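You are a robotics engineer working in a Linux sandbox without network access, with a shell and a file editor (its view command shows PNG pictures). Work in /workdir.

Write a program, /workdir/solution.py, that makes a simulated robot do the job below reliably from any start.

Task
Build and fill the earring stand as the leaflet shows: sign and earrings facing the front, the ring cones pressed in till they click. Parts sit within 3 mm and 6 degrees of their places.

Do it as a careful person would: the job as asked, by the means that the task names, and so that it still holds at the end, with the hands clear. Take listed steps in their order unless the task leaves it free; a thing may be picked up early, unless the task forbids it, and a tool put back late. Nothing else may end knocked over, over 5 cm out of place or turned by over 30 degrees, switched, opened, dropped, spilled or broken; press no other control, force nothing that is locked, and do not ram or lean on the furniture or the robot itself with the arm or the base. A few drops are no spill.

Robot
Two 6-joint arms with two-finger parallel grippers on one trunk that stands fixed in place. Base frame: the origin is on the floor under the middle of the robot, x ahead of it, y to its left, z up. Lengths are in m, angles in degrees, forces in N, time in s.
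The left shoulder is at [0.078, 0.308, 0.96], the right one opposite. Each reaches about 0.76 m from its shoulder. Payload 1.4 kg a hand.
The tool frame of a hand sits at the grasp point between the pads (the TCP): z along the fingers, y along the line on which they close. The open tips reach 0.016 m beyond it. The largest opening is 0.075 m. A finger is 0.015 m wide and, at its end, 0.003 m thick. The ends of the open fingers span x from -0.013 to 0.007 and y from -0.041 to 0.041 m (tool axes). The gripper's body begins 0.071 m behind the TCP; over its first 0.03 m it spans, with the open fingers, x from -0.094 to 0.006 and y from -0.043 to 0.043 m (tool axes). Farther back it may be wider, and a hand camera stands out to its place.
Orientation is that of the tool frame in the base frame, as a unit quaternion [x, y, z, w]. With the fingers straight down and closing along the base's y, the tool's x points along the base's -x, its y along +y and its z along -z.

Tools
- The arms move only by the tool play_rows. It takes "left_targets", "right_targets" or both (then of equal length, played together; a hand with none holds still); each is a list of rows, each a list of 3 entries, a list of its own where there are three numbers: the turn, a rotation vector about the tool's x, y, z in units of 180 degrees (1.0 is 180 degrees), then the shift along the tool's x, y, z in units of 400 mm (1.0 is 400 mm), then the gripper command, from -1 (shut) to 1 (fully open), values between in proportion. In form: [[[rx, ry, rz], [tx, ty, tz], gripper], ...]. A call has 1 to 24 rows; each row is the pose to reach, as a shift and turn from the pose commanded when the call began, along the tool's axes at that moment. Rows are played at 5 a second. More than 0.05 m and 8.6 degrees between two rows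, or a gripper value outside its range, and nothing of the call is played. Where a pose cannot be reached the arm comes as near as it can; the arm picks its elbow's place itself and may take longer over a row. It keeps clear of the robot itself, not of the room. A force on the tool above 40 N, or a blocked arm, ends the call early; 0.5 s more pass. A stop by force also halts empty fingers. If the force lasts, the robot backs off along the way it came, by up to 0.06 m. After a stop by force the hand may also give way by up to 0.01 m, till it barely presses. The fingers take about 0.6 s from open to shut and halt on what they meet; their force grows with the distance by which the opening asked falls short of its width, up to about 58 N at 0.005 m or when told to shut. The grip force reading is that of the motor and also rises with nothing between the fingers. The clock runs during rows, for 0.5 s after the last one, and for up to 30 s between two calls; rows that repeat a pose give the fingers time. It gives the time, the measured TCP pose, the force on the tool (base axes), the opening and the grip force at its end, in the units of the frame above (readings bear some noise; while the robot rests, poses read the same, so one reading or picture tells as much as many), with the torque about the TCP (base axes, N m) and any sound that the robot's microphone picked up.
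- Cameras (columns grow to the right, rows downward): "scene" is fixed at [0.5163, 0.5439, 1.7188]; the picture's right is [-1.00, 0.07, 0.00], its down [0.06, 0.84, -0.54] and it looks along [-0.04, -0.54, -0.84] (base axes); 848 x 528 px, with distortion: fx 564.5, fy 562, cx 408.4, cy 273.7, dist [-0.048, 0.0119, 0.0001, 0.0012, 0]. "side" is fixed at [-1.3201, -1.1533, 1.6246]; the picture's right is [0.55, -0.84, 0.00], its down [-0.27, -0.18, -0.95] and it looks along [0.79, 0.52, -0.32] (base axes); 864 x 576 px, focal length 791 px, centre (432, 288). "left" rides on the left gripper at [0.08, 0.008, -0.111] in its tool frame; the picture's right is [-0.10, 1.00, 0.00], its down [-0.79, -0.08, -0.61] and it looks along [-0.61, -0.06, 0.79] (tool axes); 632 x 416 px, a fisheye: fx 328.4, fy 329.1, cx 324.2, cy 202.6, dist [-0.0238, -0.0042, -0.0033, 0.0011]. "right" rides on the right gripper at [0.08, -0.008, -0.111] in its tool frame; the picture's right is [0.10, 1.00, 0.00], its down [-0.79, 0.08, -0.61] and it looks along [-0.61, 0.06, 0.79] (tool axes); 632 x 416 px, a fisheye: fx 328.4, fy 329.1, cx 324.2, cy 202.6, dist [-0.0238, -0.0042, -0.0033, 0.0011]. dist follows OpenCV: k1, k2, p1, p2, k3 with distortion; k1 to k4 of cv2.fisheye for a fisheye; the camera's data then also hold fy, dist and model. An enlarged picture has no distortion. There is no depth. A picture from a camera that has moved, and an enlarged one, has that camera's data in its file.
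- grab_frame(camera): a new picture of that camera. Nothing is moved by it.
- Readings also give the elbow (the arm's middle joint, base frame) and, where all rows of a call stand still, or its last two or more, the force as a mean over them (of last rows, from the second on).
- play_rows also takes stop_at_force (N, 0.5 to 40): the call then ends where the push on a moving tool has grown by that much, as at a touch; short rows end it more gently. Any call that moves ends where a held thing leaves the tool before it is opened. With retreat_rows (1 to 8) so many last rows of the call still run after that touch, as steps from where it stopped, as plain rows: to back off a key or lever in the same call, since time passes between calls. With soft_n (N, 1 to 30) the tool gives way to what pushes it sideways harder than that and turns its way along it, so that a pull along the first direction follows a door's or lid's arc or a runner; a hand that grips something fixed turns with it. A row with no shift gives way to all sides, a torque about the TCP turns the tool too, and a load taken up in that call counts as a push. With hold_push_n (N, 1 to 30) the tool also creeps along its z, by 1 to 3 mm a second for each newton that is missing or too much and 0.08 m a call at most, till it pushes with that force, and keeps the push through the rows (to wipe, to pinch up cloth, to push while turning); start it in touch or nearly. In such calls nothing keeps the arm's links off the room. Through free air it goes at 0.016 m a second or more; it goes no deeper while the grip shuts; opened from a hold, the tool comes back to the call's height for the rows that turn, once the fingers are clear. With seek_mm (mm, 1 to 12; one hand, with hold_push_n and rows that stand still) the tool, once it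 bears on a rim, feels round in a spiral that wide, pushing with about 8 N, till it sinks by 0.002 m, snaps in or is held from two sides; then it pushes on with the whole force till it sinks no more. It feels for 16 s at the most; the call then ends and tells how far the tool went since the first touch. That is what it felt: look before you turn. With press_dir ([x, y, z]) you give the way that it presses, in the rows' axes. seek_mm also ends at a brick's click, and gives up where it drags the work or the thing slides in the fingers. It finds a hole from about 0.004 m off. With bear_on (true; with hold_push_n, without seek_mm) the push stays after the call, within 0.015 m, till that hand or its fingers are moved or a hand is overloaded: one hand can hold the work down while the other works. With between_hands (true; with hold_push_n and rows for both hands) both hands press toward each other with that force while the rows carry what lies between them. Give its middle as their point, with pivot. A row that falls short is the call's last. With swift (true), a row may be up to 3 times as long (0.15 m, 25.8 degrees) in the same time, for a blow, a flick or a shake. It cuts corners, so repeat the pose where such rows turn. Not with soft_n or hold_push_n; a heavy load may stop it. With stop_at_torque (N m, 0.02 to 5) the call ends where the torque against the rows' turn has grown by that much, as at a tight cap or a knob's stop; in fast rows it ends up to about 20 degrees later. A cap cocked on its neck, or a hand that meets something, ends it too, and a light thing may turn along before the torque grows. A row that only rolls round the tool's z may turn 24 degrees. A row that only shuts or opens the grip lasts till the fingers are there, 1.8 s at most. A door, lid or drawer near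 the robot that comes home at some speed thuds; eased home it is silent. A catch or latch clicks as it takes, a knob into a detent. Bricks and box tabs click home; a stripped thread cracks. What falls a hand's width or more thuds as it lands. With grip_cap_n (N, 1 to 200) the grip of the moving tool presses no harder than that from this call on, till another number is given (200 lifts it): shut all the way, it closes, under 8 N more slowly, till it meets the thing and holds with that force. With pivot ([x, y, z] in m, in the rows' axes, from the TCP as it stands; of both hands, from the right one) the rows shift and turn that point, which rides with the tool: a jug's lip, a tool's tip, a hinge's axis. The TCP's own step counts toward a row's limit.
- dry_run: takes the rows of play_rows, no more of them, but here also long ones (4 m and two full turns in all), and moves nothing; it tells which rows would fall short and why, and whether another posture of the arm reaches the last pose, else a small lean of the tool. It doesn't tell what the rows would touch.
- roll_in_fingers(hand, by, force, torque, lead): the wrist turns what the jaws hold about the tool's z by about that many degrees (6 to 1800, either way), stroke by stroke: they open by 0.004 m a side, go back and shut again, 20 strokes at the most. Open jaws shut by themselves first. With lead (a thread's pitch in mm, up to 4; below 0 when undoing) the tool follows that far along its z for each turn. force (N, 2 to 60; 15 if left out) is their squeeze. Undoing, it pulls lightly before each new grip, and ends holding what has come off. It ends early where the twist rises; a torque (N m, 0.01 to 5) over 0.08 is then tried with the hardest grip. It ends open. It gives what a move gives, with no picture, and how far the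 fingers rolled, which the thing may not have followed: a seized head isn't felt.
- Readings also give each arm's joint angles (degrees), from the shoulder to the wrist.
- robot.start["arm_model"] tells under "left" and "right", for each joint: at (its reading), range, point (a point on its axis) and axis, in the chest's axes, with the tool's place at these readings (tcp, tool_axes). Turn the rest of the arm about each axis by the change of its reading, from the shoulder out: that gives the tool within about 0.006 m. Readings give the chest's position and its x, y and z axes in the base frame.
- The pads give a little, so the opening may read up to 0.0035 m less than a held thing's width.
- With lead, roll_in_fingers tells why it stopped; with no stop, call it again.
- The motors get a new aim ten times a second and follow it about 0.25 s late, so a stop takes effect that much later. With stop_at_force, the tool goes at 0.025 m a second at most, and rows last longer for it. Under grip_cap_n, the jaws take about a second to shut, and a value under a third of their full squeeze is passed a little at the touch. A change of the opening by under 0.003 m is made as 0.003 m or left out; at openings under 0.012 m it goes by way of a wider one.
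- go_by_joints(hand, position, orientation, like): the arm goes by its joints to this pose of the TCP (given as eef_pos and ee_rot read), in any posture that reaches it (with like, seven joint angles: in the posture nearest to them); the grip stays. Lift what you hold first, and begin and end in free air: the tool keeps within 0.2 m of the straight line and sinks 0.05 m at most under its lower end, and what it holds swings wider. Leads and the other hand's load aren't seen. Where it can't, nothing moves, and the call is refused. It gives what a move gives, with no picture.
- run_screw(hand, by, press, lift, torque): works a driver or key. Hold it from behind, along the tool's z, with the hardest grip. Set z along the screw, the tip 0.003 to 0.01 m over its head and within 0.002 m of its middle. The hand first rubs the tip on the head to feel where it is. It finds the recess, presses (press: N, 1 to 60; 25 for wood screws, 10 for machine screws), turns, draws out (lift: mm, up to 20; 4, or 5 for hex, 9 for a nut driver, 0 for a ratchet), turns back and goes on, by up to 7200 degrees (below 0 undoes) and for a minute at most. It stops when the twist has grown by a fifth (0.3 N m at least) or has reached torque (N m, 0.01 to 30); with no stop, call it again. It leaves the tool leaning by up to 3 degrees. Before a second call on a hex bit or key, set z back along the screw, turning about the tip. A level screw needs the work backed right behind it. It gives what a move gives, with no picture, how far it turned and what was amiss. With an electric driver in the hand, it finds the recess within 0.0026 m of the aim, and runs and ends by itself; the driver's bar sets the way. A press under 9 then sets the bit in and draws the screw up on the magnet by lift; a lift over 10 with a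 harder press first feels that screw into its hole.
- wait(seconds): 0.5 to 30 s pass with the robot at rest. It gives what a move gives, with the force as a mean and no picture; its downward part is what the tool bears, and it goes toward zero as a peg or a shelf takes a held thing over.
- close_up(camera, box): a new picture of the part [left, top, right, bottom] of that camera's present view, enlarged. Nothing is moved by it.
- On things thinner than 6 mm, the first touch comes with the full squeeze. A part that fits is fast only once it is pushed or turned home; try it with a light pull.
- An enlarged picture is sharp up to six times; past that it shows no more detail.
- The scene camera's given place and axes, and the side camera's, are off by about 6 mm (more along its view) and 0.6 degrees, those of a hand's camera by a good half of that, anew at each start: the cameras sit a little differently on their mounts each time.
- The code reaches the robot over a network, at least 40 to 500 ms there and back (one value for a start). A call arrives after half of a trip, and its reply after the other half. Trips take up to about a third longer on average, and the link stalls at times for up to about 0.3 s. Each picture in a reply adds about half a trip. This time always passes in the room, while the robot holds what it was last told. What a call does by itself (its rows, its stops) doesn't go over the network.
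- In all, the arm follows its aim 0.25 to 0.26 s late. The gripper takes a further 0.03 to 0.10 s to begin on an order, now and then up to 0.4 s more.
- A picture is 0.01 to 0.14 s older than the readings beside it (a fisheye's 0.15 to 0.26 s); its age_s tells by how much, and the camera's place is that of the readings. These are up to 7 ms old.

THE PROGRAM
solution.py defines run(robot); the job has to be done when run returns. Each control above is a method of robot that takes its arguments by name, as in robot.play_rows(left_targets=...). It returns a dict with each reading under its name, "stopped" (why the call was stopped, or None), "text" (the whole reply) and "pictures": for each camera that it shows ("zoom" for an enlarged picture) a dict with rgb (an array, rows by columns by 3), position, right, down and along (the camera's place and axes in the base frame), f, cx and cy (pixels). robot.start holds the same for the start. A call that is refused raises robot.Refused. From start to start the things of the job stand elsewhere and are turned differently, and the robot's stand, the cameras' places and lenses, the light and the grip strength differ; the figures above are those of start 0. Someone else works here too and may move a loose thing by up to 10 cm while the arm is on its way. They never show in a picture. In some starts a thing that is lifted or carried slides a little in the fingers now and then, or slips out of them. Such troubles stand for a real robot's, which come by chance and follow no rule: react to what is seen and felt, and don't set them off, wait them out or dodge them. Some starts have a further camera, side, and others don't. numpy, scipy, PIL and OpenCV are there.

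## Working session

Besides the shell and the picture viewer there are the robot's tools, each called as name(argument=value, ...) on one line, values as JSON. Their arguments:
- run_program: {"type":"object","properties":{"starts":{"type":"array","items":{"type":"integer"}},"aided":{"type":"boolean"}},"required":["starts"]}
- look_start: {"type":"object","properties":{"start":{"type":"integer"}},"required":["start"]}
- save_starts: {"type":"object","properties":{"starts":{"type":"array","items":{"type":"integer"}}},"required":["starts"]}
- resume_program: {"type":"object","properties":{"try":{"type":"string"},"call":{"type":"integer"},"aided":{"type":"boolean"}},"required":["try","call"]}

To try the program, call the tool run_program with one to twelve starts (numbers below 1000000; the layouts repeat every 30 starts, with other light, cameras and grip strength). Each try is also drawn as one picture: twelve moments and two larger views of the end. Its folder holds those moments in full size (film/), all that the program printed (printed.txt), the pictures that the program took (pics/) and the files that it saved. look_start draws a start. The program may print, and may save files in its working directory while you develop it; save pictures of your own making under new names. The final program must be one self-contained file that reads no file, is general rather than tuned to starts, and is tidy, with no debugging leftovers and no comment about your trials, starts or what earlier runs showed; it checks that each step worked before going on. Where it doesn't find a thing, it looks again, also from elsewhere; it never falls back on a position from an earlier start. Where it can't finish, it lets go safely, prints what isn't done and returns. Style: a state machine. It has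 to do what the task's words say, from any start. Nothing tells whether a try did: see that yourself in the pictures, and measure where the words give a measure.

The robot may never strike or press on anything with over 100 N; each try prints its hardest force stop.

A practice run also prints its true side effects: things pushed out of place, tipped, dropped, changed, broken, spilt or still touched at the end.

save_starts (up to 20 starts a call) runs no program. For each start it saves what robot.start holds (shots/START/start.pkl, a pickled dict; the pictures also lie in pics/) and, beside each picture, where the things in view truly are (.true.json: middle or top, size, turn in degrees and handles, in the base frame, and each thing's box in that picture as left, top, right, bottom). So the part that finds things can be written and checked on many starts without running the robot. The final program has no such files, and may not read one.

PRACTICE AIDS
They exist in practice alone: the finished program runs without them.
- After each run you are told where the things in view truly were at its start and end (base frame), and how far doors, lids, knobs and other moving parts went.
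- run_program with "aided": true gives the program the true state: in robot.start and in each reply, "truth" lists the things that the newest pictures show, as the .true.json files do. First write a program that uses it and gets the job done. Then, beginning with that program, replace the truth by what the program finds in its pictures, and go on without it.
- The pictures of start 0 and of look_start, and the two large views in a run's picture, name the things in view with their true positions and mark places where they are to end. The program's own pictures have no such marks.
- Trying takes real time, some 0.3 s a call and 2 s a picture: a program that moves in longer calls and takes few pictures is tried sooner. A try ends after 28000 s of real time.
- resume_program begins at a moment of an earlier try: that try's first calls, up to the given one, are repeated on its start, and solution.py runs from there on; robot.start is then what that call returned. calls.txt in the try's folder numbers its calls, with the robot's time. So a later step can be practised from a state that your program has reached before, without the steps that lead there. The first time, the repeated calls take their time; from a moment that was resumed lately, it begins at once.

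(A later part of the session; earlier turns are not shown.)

```bash
cd /workdir; wc -l src/*.py; cat dev/core; cat src/a_base.py src/b_shapes.py
```

```text
   143 src/a_base.py
   249 src/b_shapes.py
   146 src/b_shapes_dev.py
    86 src/c_finder.py
   275 src/c_vision.py
   185 src/d_arm.py
    20 src/d_screen.py
    64 src/dev.py
    19 src/devview.py
   483 src/e_bench.py
    30 src/exp_arm.py
   516 src/f_job.py
  2216 total
src/a_base.py src/b_shapes.py src/c_vision.py src/c_finder.py src/d_arm.py src/e_bench.py src/f_job.py
import math
from collections import namedtuple
from dataclasses import dataclass
from functools import cached_property, lru_cache
from itertools import product

import cv2
import numpy as np
from scipy.spatial import ConvexHull
from scipy.spatial.transform import Rotation

MM = 0.001
DEG = math.pi / 180
EX, EY, EZ = np.eye(3)


def rot(vector):
    return cv2.Rodrigues(np.asarray(vector, float))[0]


def rotvec(matrix):
    sine = np.array([matrix[2, 1] - matrix[1, 2], matrix[0, 2] - matrix[2, 0], matrix[1, 0] - matrix[0, 1]]) / 2
    angle = math.atan2(np.linalg.norm(sine), (np.trace(matrix[:3, :3]) - 1) / 2)
    return sine / np.sinc(angle / math.pi) if angle < 3 else Rotation.from_matrix(matrix[:3, :3]).as_rotvec()


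def pose(position=(0, 0, 0), rotation=None):
    result = np.eye(4)
    result[:3, 3] = position
    if rotation is not None:
        result[:3, :3] = rotation
    return result


def inv(frame):
    return pose(-frame[:3, :3].T @ frame[:3, 3], frame[:3, :3].T)


def apply(frame, points):
    return np.asarray(points, float) @ frame[:3, :3].T + frame[:3, 3]


def shifted(frame, shift):
    return pose(frame[:3, 3] + shift, frame[:3, :3])


def blend(a, b, share):
    turn = rotvec(b[:3, :3] @ a[:3, :3].T)
    return pose(a[:3, 3] + share * (b[:3, 3] - a[:3, 3]), rot(share * turn) @ a[:3, :3])


def difference(a, b):
    """The shift and the turn that take pose b to pose a."""
    return np.r_[a[:3, 3] - b[:3, 3], rotvec(a[:3, :3] @ b[:3, :3].T)]


def gap(a, b):
    """Distance and angle between two poses."""
    return np.linalg.norm(difference(a, b).reshape(2, 3), axis=1)


def hand_turn(yaw=0.0, lean=0.0, tip=0.0):
    """Fingers down, turned about the vertical, leaned about the closing line and tipped sideways (degrees)."""
    return rot(EZ * yaw * DEG) @ rot(EX * tip * DEG) @ rot(-EY * lean * DEG) @ np.diag([-1.0, 1.0, -1.0])


def raised(frame, height):
    return shifted(frame, height * MM * EZ)


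def at(x=0.0, y=0.0, z=0.0, rotation=None):
    """A pose from millimetres."""
    return pose(np.array([x, y, z]) * MM, rotation)


def turned(degrees, axis=EZ):
    return rot(axis * degrees * DEG)


class Trouble(Exception):
    """A step did not work out."""


class Moved(Trouble):
    """A part has been found in another pose than the plan counted on."""


class Chain:
    """Kinematics of one arm, from the robot's own arm model."""

    JOINTS = [0, 1, 3, 4, 5, 6]
    BENT_ELBOW = 28 * DEG

    def __init__(self, model, chest):
        self.zero = np.array(model["at"])[self.JOINTS] * DEG
        self.limits = np.array(model["range"])[self.JOINTS].T * DEG
        self.limits[0, 2] = self.BENT_ELBOW
        self.points = apply(chest, np.array(model["point"])[self.JOINTS])
        axes = np.array(model["axis"])[self.JOINTS] @ chest[:3, :3].T
        self.axes = axes / np.linalg.norm(axes, axis=1, keepdims=True)
        tool = Rotation.from_matrix(np.array(model["tool_axes"]).T).as_matrix()
        self.tool = chest @ pose(model["tcp"], tool)

    def jacobian(self, angles):
        """The tool's pose, and how each joint shifts and turns it."""
        rotation, origin = np.eye(3), np.zeros(3)
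        points, axes = np.empty((6, 3)), np.empty((6, 3))
        for i in range(6):
            points[i], axes[i] = rotation @ self.points[i] + origin, rotation @ self.axes[i]
            rotation = rotation @ rot(self.axes[i] * (angles[i] - self.zero[i]))
            origin = points[i] - rotation @ self.points[i]
        tool = pose(origin, rotation) @ self.tool
        return tool, np.vstack([np.cross(axes, tool[:3, 3] - points).T, axes.T])

    def forward(self, angles):
        return self.jacobian(angles)[0]

    def solve(self, target, seed):
        """Joint angles that bring the tool to a pose or near it; of the joints' ranges only the elbow's is kept."""
        angles = np.array(seed, float)
        for _ in range(25):
            tool, jacobian = self.jacobian(angles)
            error = difference(target, tool)
            if np.abs(error).max() < 1e-5:
                break
            step = np.linalg.solve(jacobian.T @ jacobian + 2e-5 * np.eye(6), jacobian.T @ error)
            if angles[2] <= self.BENT_ELBOW and step[2] < 0:
                jacobian[:, 2] = 0
                step = np.linalg.solve(jacobian.T @ jacobian + 2e-5 * np.eye(6), jacobian.T @ error)
            angles += step * min(1.0, 0.4 / (np.abs(step).max() + 1e-9))
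            angles[2] = max(angles[2], self.BENT_ELBOW)
        return (angles + math.pi) % (2 * math.pi) - math.pi

    def posture(self, target):
        """The joint angles for a pose, with the elbow up."""
        bearing = math.atan2(*(target[:3, 3] - self.points[0])[1::-1])
        seed = np.array([bearing, 15 * DEG, 110 * DEG, 35 * DEG, 90 * DEG, 0])
        seed[5] = rotvec(inv(self.forward(seed)) @ target)[2]
        return self.solve(target, seed)

    def margin(self, angles):
        """How far the nearest joint is from its end; an elbow that is nearly straight counts as nearer."""
        return np.minimum((angles - self.limits[0]) / [1, 1, 4.5, 1, 1, 1], self.limits[1] - angles).min()


# ---------------------------------------------------------------- the kit's shapes (mm)


class Shape:
    """Straight edges to look for, and boxes that hide what lies behind them. Built in mm."""

    hides_itself = True

    def __init__(self):
        self.edges, self.dark, self.boxes = np.zeros((0, 2, 3)), np.zeros((0, 3)), []

    def outline(self, eye):
        return self.edges, self.dark

    def lines(self, starts, ends, dark=0.0):
        self.edges = np.concatenate([self.edges, np.stack([starts, ends], 1) * MM])
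        self.dark = np.concatenate([self.dark, np.broadcast_to(dark, (len(starts), 3))])
        return self

    def solid(self, low, high):
        self.boxes.append(((np.array(low) + 0.04) * MM, (np.array(high) - 0.04) * MM))
        return self

    def chain(self, corners):
        corners = np.array(corners, float)
        return self.lines(corners[:-1], corners[1:])

    def prism(self, corners, depth):
        corners = np.array(corners, float)
        following = np.roll(corners, -1, 0)
        return self.lines(corners, following).lines(corners + depth, following + depth).lines(corners, corners + depth)

    def block(self, x0, x1, y0, y1, z0, z1):
        self.prism([(x0, y0, z0), (x1, y0, z0), (x1, y1, z0), (x0, y1, z0)], (z1 - z0) * EZ)
        return self.solid((x0, y0, z0), (x1, y1, z1))

    def opening(self, corners):
        """The rim of a dark slot or hole."""
        corners = np.array(corners, float)
        following = np.roll(corners, -1, 0)
        return self.lines(corners, following, corners.mean(0) - (corners + following) / 2)

    def slot(self, x, y, z, half_x, half_y):
        return self.opening([(x + i * half_x, y + j * half_y, z) for i, j in ((-1, -1), (1, -1), (1, 1), (-1, 1))])

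    def board(self, along, half, tops, bottoms):
        """A board cut in steps. tops and bottoms alternate places along it with the heights between them."""
        across = np.abs(np.cross(along, EZ)) * half
        sides = [[(side[i + j], side[i + 1]) for i in range(0, len(side) - 1, 2) for j in (0, 2)]
                 for side in (tops, bottoms)]
        self.prism([s * along + z * EZ - across for s, z in sides[0] + sides[1][::-1]], 2 * across)
        cuts = sorted(set(tops[::2] + bottoms[::2]))
        for start, end in zip(cuts, cuts[1:]):
            top, bottom = (side[2 * np.searchsorted(side[::2], (start + end) / 2) - 1] for side in (tops, bottoms))
            self.solid(start * along - across + bottom * EZ, end * along + across + top * EZ)
        return self

    @cached_property
    def bounds(self):
        boxes = np.array(self.boxes)
        return boxes[:, 0].min(0), boxes[:, 1].max(0)

    @cached_property
    def points(self):
        return np.concatenate([box_points(low, high, 7 * MM) for low, high in self.boxes])

    def distance(self, points, limit):
        """How near the points come to the shape, up to a limit; below zero inside it."""
        low, high = self.bounds
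        points = points[((points > low - limit) & (points < high + limit)).all(1)]
        if not len(points):
            return limit
        boxes = np.array(self.boxes)
        outside = np.maximum(boxes[:, 0] - points[:, None], points[:, None] - boxes[:, 1])
        return min(limit, (np.linalg.norm(np.maximum(outside, 0), axis=2) + np.minimum(outside.max(2), 0)).min())


def box_points(low, high, pitch):
    """Points all over a box's surface."""
    axes = [np.linspace(a, b, max(2, math.ceil((b - a) / pitch) + 1)) for a, b in zip(low, high)]
    grid = np.stack(np.meshgrid(*axes), -1).reshape(-1, 3)
    return grid[(np.isclose(grid, low) | np.isclose(grid, high)).any(1)]


def circle(x, y, z, radius, count=16):
    angles = np.arange(count) * 2 * math.pi / count
    radius = radius * (1 + (math.pi / count) ** 2 / 3)
    return np.column_stack([x + radius * np.cos(angles), y + radius * np.sin(angles), np.full(count, z)])


class Turned(Shape):
    """A turned part, given by (height, radius) pairs; its outline depends on the eye's place."""

    hides_itself = False

    def __init__(self, profile):
        super().__init__()
        self.profile = np.array(profile, float)
        heights = np.linspace(0, self.profile[-1, 0], 6)
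        for low, high in zip(heights, heights[1:]):
            radius = 0.9 * np.interp(low, *self.profile.T)
            self.solid((-radius, -radius, low), (radius, radius, high))

    def outline(self, eye):
        eye = eye / MM
        bearing, distance = math.atan2(eye[1], eye[0]), math.hypot(eye[0], eye[1])
        edges = []
        for (z0, r0), (z1, r1) in zip(self.profile, self.profile[1:]):
            cosine = (r0 + (r1 - r0) * (eye[2] - z0) / (z1 - z0)) / distance
            width = math.acos(np.clip(cosine, -1, 1))
            if abs(cosine) < 1:
                for angle in (bearing - width, bearing + width):
                    edges.append([(r * math.cos(angle), r * math.sin(angle), z) for z, r in ((z0, r0), (z1, r1))])
        z, radius = self.profile[0]
        arc = [(radius * math.cos(a), radius * math.sin(a), z) for a in bearing + np.linspace(-1.4, 1.4, 11)]
        edges += zip(arc, arc[1:])
        return np.array(edges) * MM, np.zeros((len(edges), 3))


CHEEK_X, CHEEK_Y, TAB_DEPTH = -49, 98, 14
STEPS = [(17, 22), (55, 50), (93, 78)]
STEP_NOTCH, RAIL_NOTCH, RAIL_HEIGHT, RAIL_HALF = 6, 5, 22, 112.8
FORK, FORK_DEPTH, SIGN_NOTCH = (126, 165), 18, 12
CARD_PITCH, CARD_DEPTH = 62, 11
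HOLE_X, HOLE_Y, PEG = -72, 85, 11
BASE_HEIGHT, HOLDER_HEIGHT, TRAY_HEIGHT, TABLE_HEIGHT = 19, 15, 12, 740
STRIPS_X, STRIPS_Y = (-52.2, 2.8, 57.8), (-339, -267, -195)


def notched(half, width, depth):
    """The lower side of a board that is notched where it crosses the two cheeks."""
    return [-half, 0, -CHEEK_Y - width, depth, -CHEEK_Y + width, 0, CHEEK_Y - width, depth, CHEEK_Y + width, 0, half]


def base_shape():
    shape = Shape().block(-95, 95, -125, 125, -BASE_HEIGHT, 0)
    for side in (-1, 1):
        shape.slot(15, side * CHEEK_Y, 0, 40.3, 3.3).opening(circle(HOLE_X, side * HOLE_Y, 0, 5.4))
    return shape


def cheek_shape():
    tops = [0]
    for (middle, height), end in zip(STEPS, (36, 74, 108)):
        tops += [height, middle - 8.5, height - STEP_NOTCH, middle + 8.5, height, end]
    tops += [FORK[1], FORK[0] - 3, FORK[1] - FORK_DEPTH, FORK[0] + 3, FORK[1], 140]
    return Shape().board(EX, 2.9, tops, [0, 0, 24, -TAB_DEPTH, 104, 0, 140])


def rail_shape():
    shape = Shape().board(EY, 7.95, [-RAIL_HALF, RAIL_HEIGHT, RAIL_HALF], notched(RAIL_HALF, 3.7, RAIL_NOTCH))
    for place in (-1, 0, 1):
        shape.slot(0, place * CARD_PITCH, RAIL_HEIGHT, 1.3, 22.6)
    return shape


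def card_shape():
    shape = Shape().solid((-1, -22, 0), (1, 22, 56)).chain([(-1, -19, 56), (-1, 19, 56)])
    return shape.chain([(-1, y, z) for y, z in ((-22, 53), (-22, 3), (-20, 0), (20, 0), (22, 3), (22, 53))])


def tray_shape():
    """The tray with what is fixed to it: strips for the cards and the sign, a holder for cheeks and cones."""
    shape = Shape().solid((-207, -400, -100), (122, 400, -2))
    for inset in (0, 5):
        x0, x1, y = -207 + inset, 122 - inset, 400 - inset
        shape.chain([(x0, -y, -1.7), (x1, -y, -1.7), (x1, y, -1.7), (x0, y, -1.7), (x0, -y, -1.7)])
    for x in STRIPS_X:
        shape.block(x - 8.1, x + 8.1, -369, -165, 0, HOLDER_HEIGHT)
        for y in STRIPS_Y:
            shape.slot(x, y, HOLDER_HEIGHT, 1.4, 23.1)
    return shape.block(-62.2, 73, 170, 325, 0, HOLDER_HEIGHT).block(-92, 88, 345, 365.3, 0, 13)


BASE, CHEEK, RAIL, CARD, TRAY = base_shape(), cheek_shape(), rail_shape(), card_shape(), tray_shape()
SIGN = Shape().board(EY, 2.4, [-115, 41.8, 115], notched(115, 3.5, SIGN_NOTCH))
CONE = Turned([(0, 13), (15, 13), (50, 3.1)])
TABLE = Shape().solid((-235, -900, -200), (600, 900, -TRAY_HEIGHT)).solid((170, -400, 0), (400, 400, 250))
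TRUNK = Shape().solid((-90, -435, 760), (172, 435, 850)).solid((-45, -45, 850), (45, 45, 1700))
TRUNK.solid((20, 250, 850), (135, 365, 1250)).solid((20, -365, 850), (135, -250, 1250))


# ---------------------------------------------------------------- the hand's shape (mm, tool axes)

FINGER_BACK = np.array([(16, -4.5), (-17, -34), (-39, -61), (-47, -95), (-60, -96)])
FINGER_THICKNESS = np.array([(16, 1.6), (10, 3.1), (-13, 7.1), (-50, 23), (-60, 24)])
FINGER_FRONT = 6.5
PALM = [((-97, -44, -86), (7, 44, -58)), ((-74, -29, -185), (-16, 29, -86)), ((66, -24, -134), (98, 24, -102)),
        ((-16, -14, -150), (80, 14, -120))]
PALM_POINTS = np.concatenate([box_points(*box, pitch) for box, pitch in zip(PALM, (6, 11, 8, 11))]) * MM


def finger_section(z):
    """Where a finger's back lies, and how thick the finger is, at a place along it."""
    return [np.interp(-z, -table[:, 0], table[:, 1]) for table in (FINGER_BACK, FINGER_THICKNESS)]


@lru_cache(maxsize=None)
def finger_points(opening):
    points = []
    for z in range(16, -57, -4):
        back, thickness = finger_section(z)
        for x in np.linspace(FINGER_FRONT, back, 2 + int((FINGER_FRONT - back) / 4)):
            points += [(x, opening / 2, z), (x, opening / 2 + thickness, z)]
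    return np.concatenate([points, np.array(points) * [1, -1, 1]]) * MM


@lru_cache(maxsize=None)
def hand_shape(opening):
    shape = Shape()
    for low, high in PALM:
        shape.solid(low, high)
    for z in range(4, -57, -12):
        back, thickness = finger_section(z)
        for y in (opening / 2, -opening / 2 - thickness):
            shape.solid((back, y, z), (FINGER_FRONT, y + thickness, z + 12))
    return shape


def finger_outlines(opening):
    """The edges of the fingers that the hand's own camera sees against the background."""
    shape = Shape()
    for side in (1, -1):
        for edge in ([(6.5, 1.8, 15), (6.5, 3.1, 10), (6.5, 7.1, -13), (6.5, 20.6, -45)],
                     [(-5.4, 0.2, 15), (-16.1, 0.15, 3), (-34, 1.3, -17), (-45, 2.5, -26)]):
            shape.chain((np.array(edge) + EY * opening / 2) * [1, side, 1])
    return shape


def hand_screen(tool_in_camera, opening):
    """A test for points (in the camera's frame) that the camera's own gripper hides."""
    fingers = finger_points(round(opening))
    pieces = [box_points((-97, -50, -86), (8, 50, -56), 200) * MM]
    for side in (1, -1):
        finger = fingers[side * fingers[:, 1] >= 0]
        pieces += [finger[finger[:, 2] > -17 * MM], finger[finger[:, 2] < -11 * MM]]
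    hulls = [ConvexHull(apply(tool_in_camera, points)).equations for points in pieces]

    def screen(points):
        result = np.zeros(len(points), bool)
        for planes in hulls:
            rate = points @ planes[:, :3].T + 1e-12
            share = (1.3 * MM - planes[:, 3]) / rate
            result |= np.where(rate < 0, share, 0).max(1) < np.where(rate > 0, share, 1).min(1)
        return result

    return screen
```

```bash
cd /workdir; cat src/c_vision.py src/c_finder.py
```

```text
# ---------------------------------------------------------------- vision


Sight = namedtuple("Sight", "views camera screen grey", defaults=[None])


def no_screen(points):
    return np.zeros(len(points), bool)


class View:
    """One picture with its lens."""

    def __init__(self, picture):
        axes = np.array([picture["right"], picture["down"], picture["along"]]).T
        self.frame = pose(picture["position"], Rotation.from_matrix(axes).as_matrix())
        self.focal = np.array([picture["f"], picture.get("fy", picture["f"])])
        self.centre = np.array([picture["cx"], picture["cy"]]) - 0.5
        self.model = picture.get("model")
        self.dist = picture.get("dist")
        self.rgb = np.asarray(picture["rgb"], np.float32)
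        self.size = np.array(self.rgb.shape[1::-1])
        self.tone = cv2.GaussianBlur(self.rgb, (0, 0), 0.7) + 20

    def project(self, points):
        """Pixels of points given in the camera's frame."""
        flat = points[..., :2] / np.maximum(points[..., 2:], 1e-3)
        r2 = (flat ** 2).sum(-1, keepdims=True)
        if self.model == "fisheye":
            r = np.sqrt(r2) + 1e-9
            angle = np.arctan(r)
            flat = flat * angle * np.polyval(np.r_[self.dist[::-1], 1], angle ** 2) / r
        elif self.model == "radial":
            k1, k2, p1, p2, k3 = self.dist
            r2 = np.minimum(r2, 1.5)
            x, y = flat[..., :1], flat[..., 1:]
            skew = np.concatenate([2 * p1 * x * y + p2 * (r2 + 2 * x * x), p1 * (r2 + 2 * y * y) + 2 * p2 * x * y], -1)
            flat = flat * (1 + r2 * (k1 + r2 * (k2 + r2 * k3))) + skew
        return flat * self.focal + self.centre

    def shows(self, points, border=3):
        pixels = self.project(points)
        inside = ((pixels > border) & (pixels < self.size - 1 - border)).all(-1)
        return inside & (points[..., 2] > 0.5 * np.linalg.norm(points, axis=-1))

    def sample(self, image, pixels):
        flat = pixels.reshape(len(pixels), -1, 2).astype(np.float32)
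        values = cv2.remap(image, flat, None, cv2.INTER_LINEAR, borderMode=cv2.BORDER_REPLICATE)
        return values.reshape(pixels.shape[:-1] + image.shape[2:])


def spread(shift=(0, 0, 0), turn=(0, 0, 0), about=(0, 0, 0)):
    """How far a pose may be off, in mm and degrees: one column for each free motion."""
    matrix = np.diag(np.r_[np.array(shift) * MM, np.array(turn) * DEG])
    matrix[:3, 3:] = np.cross(about, matrix[3:, 3:].T).T
    return matrix[:, np.abs(matrix).sum(0) > 0]


def carried(motions, frame):
    """The same motions, given in the axes of a frame that rides along."""
    shifts = motions[:3] + np.cross(motions[3:].T, frame[:3, 3]).T
    return np.vstack([frame[:3, :3].T @ shifts, frame[:3, :3].T @ motions[3:]])


class Body:
    """A shape with a pose in its parent's frame (the robot's without one)."""

    def __init__(self, shape, local, parent=None):
        self.shape, self.local, self.parent = shape, local, parent

    @property
    def frame(self):
        return self.local if self.parent is None else self.parent.frame @ self.local

    def lineage(self):
        return [self] + ([] if self.parent is None else self.parent.lineage())


def nudged(frame, motion):
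    return frame @ pose(motion[:3], rot(motion[3:]))


def hidden(points, eye, body):
    """Which points the body hides from the eye."""
    if not body.shape.boxes:
        return np.zeros(len(points), bool)
    to_body = inv(body.frame)
    starts = apply(to_body, points)
    rays = apply(to_body, eye) - starts
    scale = 1 / np.where(np.abs(rays) < 1e-9, 1e-9, rays)

    def cross(low, high):
        a, b = (low - starts) * scale, (high - starts) * scale
        return np.maximum(np.minimum(a, b).max(1), 0) < np.minimum(np.maximum(a, b).min(1), 1)

    result = cross(*body.shape.bounds)
    return np.any([cross(*box) for box in body.shape.boxes], 0) if result.any() else result


def colours_at(sight, points, blockers):
    """The logarithms of the colours that the wide picture shows at those of the points that it can see."""
    view, eye = sight.views[0], sight.camera.frame
    seen = apply(inv(eye), points)
    clear = view.shows(seen) & ~sight.screen(seen) & ~np.any([hidden(points, eye[:3, 3], body) for body in blockers], 0)
    return np.log(view.sample(view.tone, view.project(seen[clear]))) if clear.any() else np.zeros((0, 3))


def likeness(colours, tint):
    """From 0 to 1: how near colours come to a tint of red to green, blue to green and brightness, shade allowed for."""
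    red, blue, light = colours[..., 0] - colours[..., 1], colours[..., 2] - colours[..., 1], colours.mean(-1) - tint[2]
    off = ((red - tint[0]) ** 2 + (blue - tint[1]) ** 2) / 0.13 ** 2 + (light / np.where(light > 0, 0.3, 0.7)) ** 2
    return 1 / (1 + (off / 2.5) ** 3)


class Marks:
    """Points on the model edges that a view shows, each with the picture's edges found beside it."""

    CANDIDATES = 5

    def __init__(self, view, sight, bodies, pitch, blockers=()):
        self.view, self.camera = view, sight.camera
        eye, to_camera = self.camera.frame[:3, 3], inv(self.camera.frame)
        ends, owners, dark = [], [], []
        for index, body in enumerate(bodies):
            edges, sides = body.shape.outline(apply(inv(body.frame), eye))
            ends.append(apply(body.frame, edges))
            dark.append(sides @ body.frame[:3, :3].T)
            owners.append(np.full(len(edges), index))
        ends, owners, dark = np.concatenate(ends), np.concatenate(owners), np.concatenate(dark)
        rays = ends - eye
        rays /= np.linalg.norm(rays, axis=2, keepdims=True)
        lengths = np.linalg.norm(rays[:, 0] - rays[:, 1], axis=1) * view.focal[0]
        counts = np.where(lengths > 4, np.maximum(1, lengths // pitch), 0).astype(int)
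        edge = np.repeat(np.arange(len(ends)), counts)
        share = (np.arange(len(edge)) - np.repeat(np.cumsum(counts) - counts, counts) + 0.5) / counts[edge]
        points = ends[edge, 0] + share[:, None] * (ends[edge, 1] - ends[edge, 0])
        seen = apply(to_camera, points)
        keep = view.shows(seen) & ~sight.screen(seen)
        edge, share, points = edge[keep], share[keep], points[keep]
        keep = np.ones(len(edge), bool)
        for index, body in enumerate([*bodies, *blockers]):
            tested = keep & ((owners[edge] != index) | body.shape.hides_itself)
            keep[tested] = ~hidden(points[tested], eye, body)
        self.edge, self.share, self.points = edge[keep], share[keep], points[keep]
        self.owner = owners[self.edge]
        along = (ends[self.edge, 1] - ends[self.edge, 0]) @ to_camera[:3, :3].T
        seen = apply(to_camera, self.points)
        self.pixels = view.project(seen)
        slope = np.stack([view.project(seen + 1e-5 * axis) - self.pixels for axis in np.eye(3)], -1) / 1e-5
        self.tangent = np.einsum("nij,nj->ni", slope, along)
        self.tangent /= np.linalg.norm(self.tangent, axis=1, keepdims=True) + 1e-12
        self.normal = self.tangent[:, ::-1] * [1, -1]
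        self.gain = np.einsum("ni,nij->nj", self.normal, slope) @ to_camera[:3, :3]
        self.polarity = np.sign(np.einsum("ni,ni->n", self.gain, dark[self.edge]))
        crowd = np.bincount(self.edge, minlength=1)[self.edge]
        self.say = np.sqrt(12 / (4 + crowd))
        self.leeway = np.hypot(1.1, 0.3 * MM * np.linalg.norm(self.gain, axis=1))
        self.noise = np.sqrt(0.5 ** 2 + crowd * (0.12 ** 2 + (0.1 * MM) ** 2 * (self.gain ** 2).sum(1)))

    def slopes(self, node, doubt, bodies):
        """How the marks move across their edges with each free motion of one node."""
        moved = np.array([node in body.lineage() for body in bodies], float) - (node in self.camera.lineage())
        frame = node.frame
        gain = self.gain @ frame[:3, :3]
        arms = apply(inv(frame), self.points)
        return moved[self.owner, None] * (np.hstack([gain, np.cross(arms, gain)]) @ doubt)

    def search(self, reach):
        """Offsets and strengths of the sharpest colour steps within reach of each mark."""
        radius = int(reach.max()) + 4
        steps = np.arange(-radius, radius + 1)
        grid = (self.pixels[:, None, None] + steps[None, :, None, None] * self.normal[:, None, None]
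                + np.linspace(-2.4, 2.4, 5)[None, None, :, None] * self.tangent[:, None, None])
        profile = self.view.sample(self.view.tone, grid).mean(2)
        change = np.gradient(profile, axis=1)
        light = change.mean(2)
        strength = np.sqrt(light ** 2 + 1.5 * ((change - light[..., None]) ** 2).mean(2))
        strength *= np.where(light * self.polarity[:, None] > 0, 0.15, 1.0)
        left, middle, right = strength[:, 2:-4], strength[:, 3:-3], strength[:, 4:-2]
        sharp = (middle - 0.8 * np.minimum(strength[:, :-6], strength[:, 6:])) / profile[:, 3:-3].mean(2) - 0.003
        offsets = steps[3:-3] + 0.5 * (left - right) / np.minimum(left - 2 * middle + right, -1e-9)
        peak = (middle > left) & (middle >= right) & (sharp > 0) & (np.abs(steps[3:-3]) <= reach[:, None])
        value = np.where(peak, sharp / (np.abs(sharp) + 0.02), 0)
        best = np.argsort(-value * np.exp(-0.5 * (steps[3:-3] / reach[:, None]) ** 2), axis=1)[:, :self.CANDIDATES]
        return np.take_along_axis(np.where(peak, offsets, 0), best, 1), np.take_along_axis(value, best, 1)


class Fit:
    """Moves the camera and the bodies, within the doubt about each, till the model edges lie on the pictures'."""

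    def __init__(self, sights, bodies, doubts, blockers=(), rounds=3, starts=1500):
        self.sights, self.bodies, self.doubts, self.blockers = sights, bodies, doubts, blockers
        self.columns = np.cumsum([0] + [doubt.shape[1] for doubt in doubts.values()])
        self.before = [node.local for node in doubts]
        self.state = np.zeros(self.columns[-1])
        self.random = np.random.default_rng(0)
        self.support = np.zeros(len(bodies))
        self.count = np.zeros(len(bodies), int)
        self.evidence = 0.0
        for index in range(rounds):
            if not self.improve(0.3 ** index, starts if index == 0 else starts // 8, index == rounds - 1):
                break

    def improve(self, share, starts, last):
        self.marks = [Marks(view, sight, self.bodies, 8 if last else 14, self.blockers)
                      for sight in self.sights for view in sight.views]
        self.marks = [marks for marks in self.marks if len(marks.edge)]
        if not self.marks:
            return False
        slopes = [np.hstack([marks.slopes(*pair, self.bodies) for pair in self.doubts.items()]) for marks in self.marks]
        reach = [np.clip(3 * share * np.linalg.norm(slope, axis=1), 5, 90) for slope in slopes]
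        found = [marks.search(limit) for marks, limit in zip(self.marks, reach)]
        self.offsets, self.values = (np.concatenate(part).astype(np.float32) for part in zip(*found))
        self.slope, reach = np.concatenate(slopes), np.concatenate(reach)
        self.noise = np.concatenate([marks.noise for marks in self.marks])
        step = self.best_step(share, starts, reach)
        self.place(self.state + step)
        owner = np.concatenate([marks.owner for marks in self.marks])
        self.weight, self.target = self.match(step[None], 1.2)
        self.miss = self.target[0] - self.slope @ step
        self.count = np.bincount(owner, minlength=len(self.bodies))
        near = self.match(step[None], np.concatenate([marks.leeway for marks in self.marks]))[0][0]
        self.support = np.bincount(owner, near, len(self.bodies)) / np.maximum(self.count, 1)
        self.evidence = (near - 0.4) @ np.concatenate([marks.say for marks in self.marks])
        return True

    def match(self, steps, width, rows=slice(None)):
        """For each trial step: every mark's best picture edge, as a weight and an offset."""
        offsets = self.offsets[rows]
        miss = (offsets - (steps @ self.slope[rows].T).astype(np.float32)[..., None]) / np.reshape(width, (-1, 1))
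        weights = self.values[rows] * np.exp(-0.5 * miss ** 2)
        best = weights.argmax(2)
        return weights.max(2), offsets[np.arange(len(offsets)), best]

    def merit(self, steps, width, rows=slice(None)):
        worth = self.noise[rows] ** -0.5
        agreement = self.match(steps, width, rows)[0] @ worth * (self.noise ** -0.5).sum() / worth.sum()
        return agreement - 0.5 * ((self.state + steps) ** 2).sum(1)

    def best_step(self, share, starts, reach):
        """Tries many poses, lets the most promising ones settle on the edges, and keeps the best."""
        rows = self.random.permutation(len(reach))[:350]
        steps = share * self.random.standard_normal((starts, len(self.state)))
        steps[0] = 0
        ranks = np.argsort(-self.merit(steps, np.maximum(reach[rows] / 12, 1.5), rows))
        steps = steps[np.r_[0, ranks[:max(4, starts // 60)]]]
        for scale in (8, 8, 12, 12, 18, 25, 35, 50, 100, 100):
            steps = self.settle(steps, np.maximum(reach / scale, 1.3))
        steps = steps[[self.merit(steps, 1.3).argmax()]]
        for _ in range(4):
            steps = self.settle(steps, 1.0)
        return steps[0]

    def settle(self, steps, width):
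        weights, targets = self.match(steps, width)
        weights = weights / (self.noise ** 2 + (np.asarray(width) - 1.0) ** 2)
        weighted = weights[:, None, :] * self.slope.T
        matrices = weighted @ self.slope + np.eye(len(self.state))
        return np.linalg.solve(matrices, weighted @ targets[..., None] - self.state[:, None])[..., 0]

    def place(self, state):
        self.state = state
        for (node, doubt), local, first in zip(self.doubts.items(), self.before, self.columns):
            node.local = nudged(local, doubt @ state[first:first + doubt.shape[1]])

    def undo(self):
        self.place(np.zeros_like(self.state))

    def agreement(self, whole=None):
        """How well the pictures bear out a body with all that it carries (0 to 1), and on how many marks."""
        chosen = [i for i, body in enumerate(self.bodies) if whole is None or whole in body.lineage()]
        count = self.count[chosen].sum()
        return (self.support[chosen] @ self.count[chosen]) / max(count, 1), count


class Finder:
    """Lays a picture's edges flat on level planes, to find a known outline anywhere in a region (mm) of a frame."""

    def __init__(self, sight, frame, region, known=(), tint=None, cell=2.0):
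        self.view, self.screen, self.frame, self.cell = sight.views[0], sight.screen, frame, cell
        self.to_camera = inv(sight.camera.frame) @ frame
        self.grid = np.stack(np.meshgrid(*(np.arange(low, high, cell) for low, high in region), indexing="ij"), -1)
        self.unexplained = np.ones(self.view.rgb.shape[:2], np.float32)
        if tint is not None:
            patches = cv2.erode(likeness(np.log(self.view.tone) - sight.grey, tint).astype(np.float32), np.ones((3, 3)))
            self.unexplained = cv2.dilate(patches, np.ones((9, 9)))
        for pixel in Marks(self.view, sight, known, 2).pixels if known else ():
            cv2.circle(self.unexplained, tuple(np.round(pixel).astype(int).tolist()), 1, 0.0, -1)
        self.fields = {}

    def field(self, height):
        """The edges in one plane, as vectors at twice their angle."""
        if height not in self.fields:
            points = apply(self.to_camera, np.dstack([self.grid, np.full(self.grid.shape[:2], height)]) * MM)
            pixels = self.view.project(points)
            tone = cv2.GaussianBlur(np.log(self.view.sample(self.view.tone, pixels)), (0, 0), 0.6)
            slope = np.gradient(tone, axis=0) + 1j * np.gradient(tone, axis=1)
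            light = slope.mean(2)
            field = light ** 2 + 3 * ((slope - light[..., None]) ** 2).mean(2)
            strength = np.sqrt(np.abs(field))
            ridge = np.maximum(strength - 0.9 * cv2.GaussianBlur(strength, (0, 0), 1.5) - 0.001, 0)
            weight = ridge / (ridge + 0.006) * self.view.shows(points) * self.view.sample(self.unexplained, pixels)
            weight[weight > 0] *= ~self.screen(points[weight > 0])
            field *= weight / (np.abs(field) + 1e-12)
            self.fields[height] = cv2.GaussianBlur(np.dstack([field.real, field.imag]).astype(np.float32), (0, 0), 0.7)
        return self.fields[height]

    def scores(self, edges):
        """For each place in the region, the length (mm) of these level edges that the picture shows there."""
        total = 0
        heights = np.round(edges[:, 0, 2])
        for height in np.unique(heights):
            cells, vectors = [], []
            for start, end in edges[heights == height, :, :2] / self.cell:
                way = complex(*(end - start))
                count = math.ceil(abs(way))
                cells.append(start + (np.arange(count)[:, None] + 0.5) / count * (end - start))
                vectors += [-way ** 2 / abs(way) / count * self.cell] * count
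            cells, vectors = np.round(np.concatenate(cells)).astype(int), np.array(vectors)
            half = np.abs(cells).max(0)
            kernel = np.zeros((*(2 * half + 1), 2), np.float32)
            np.add.at(kernel, tuple((cells + half).T), np.column_stack([vectors.real, vectors.imag]))
            padded = np.pad(self.field(height), [(half[0],) * 2, (half[1],) * 2, (0, 0)])
            total = total + cv2.matchTemplate(padded, kernel, cv2.TM_CCORR)
        return total

    def best(self, edges, yaws, count):
        """The best places for level edges (mm) at any of some turns, as (score, level frame), each well apart."""
        score, choice = np.full(self.grid.shape[:2], -np.inf), np.zeros(self.grid.shape[:2])
        for yaw in yaws:
            trial = self.scores(edges @ turned(yaw).T)
            score, choice = np.maximum(score, trial), np.where(trial > score, yaw, choice)
        found = []
        for _ in range(count):
            cell = np.unravel_index(score.argmax(), score.shape)
            found.append((score[cell], self.frame @ at(*self.grid[cell], 0, turned(choice[cell]))))
            offset = (self.grid - self.grid[cell]) @ turned(choice[cell])[:2, :2]
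            score[(np.abs(offset) < np.abs(edges[..., :2]).max((0, 1)) / 2 + 4).all(2)] = -np.inf
        return found


def laid_down(shape, rotation):
    """The pose in which a shape, so turned, lies on level ground with its middle over the origin."""
    points = shape.points @ rotation.T
    low, high = points.min(0), points.max(0)
    return pose(-np.r_[(low + high)[:2] / 2, low[2]], rotation)


def length_of(edges):
    return np.linalg.norm(edges[:, 1] - edges[:, 0], axis=1).sum()


def top_edges(shape, frame):
    """The level edges (mm) of a shape in a pose that can be seen from any side above it."""
    edges = apply(frame, shape.edges)
    edges = edges[np.abs(edges[:, 0, 2] - edges[:, 1, 2]) < 0.1 * MM]
    middles, body = edges.mean(1), Body(shape, frame)
    covered = [hidden(middles, np.array([x, y, 9.0]), body) for x, y in ((2, 2), (2, -2), (-2, 2), (-2, -2))]
    return edges[~np.any(covered, 0)] / MM
```

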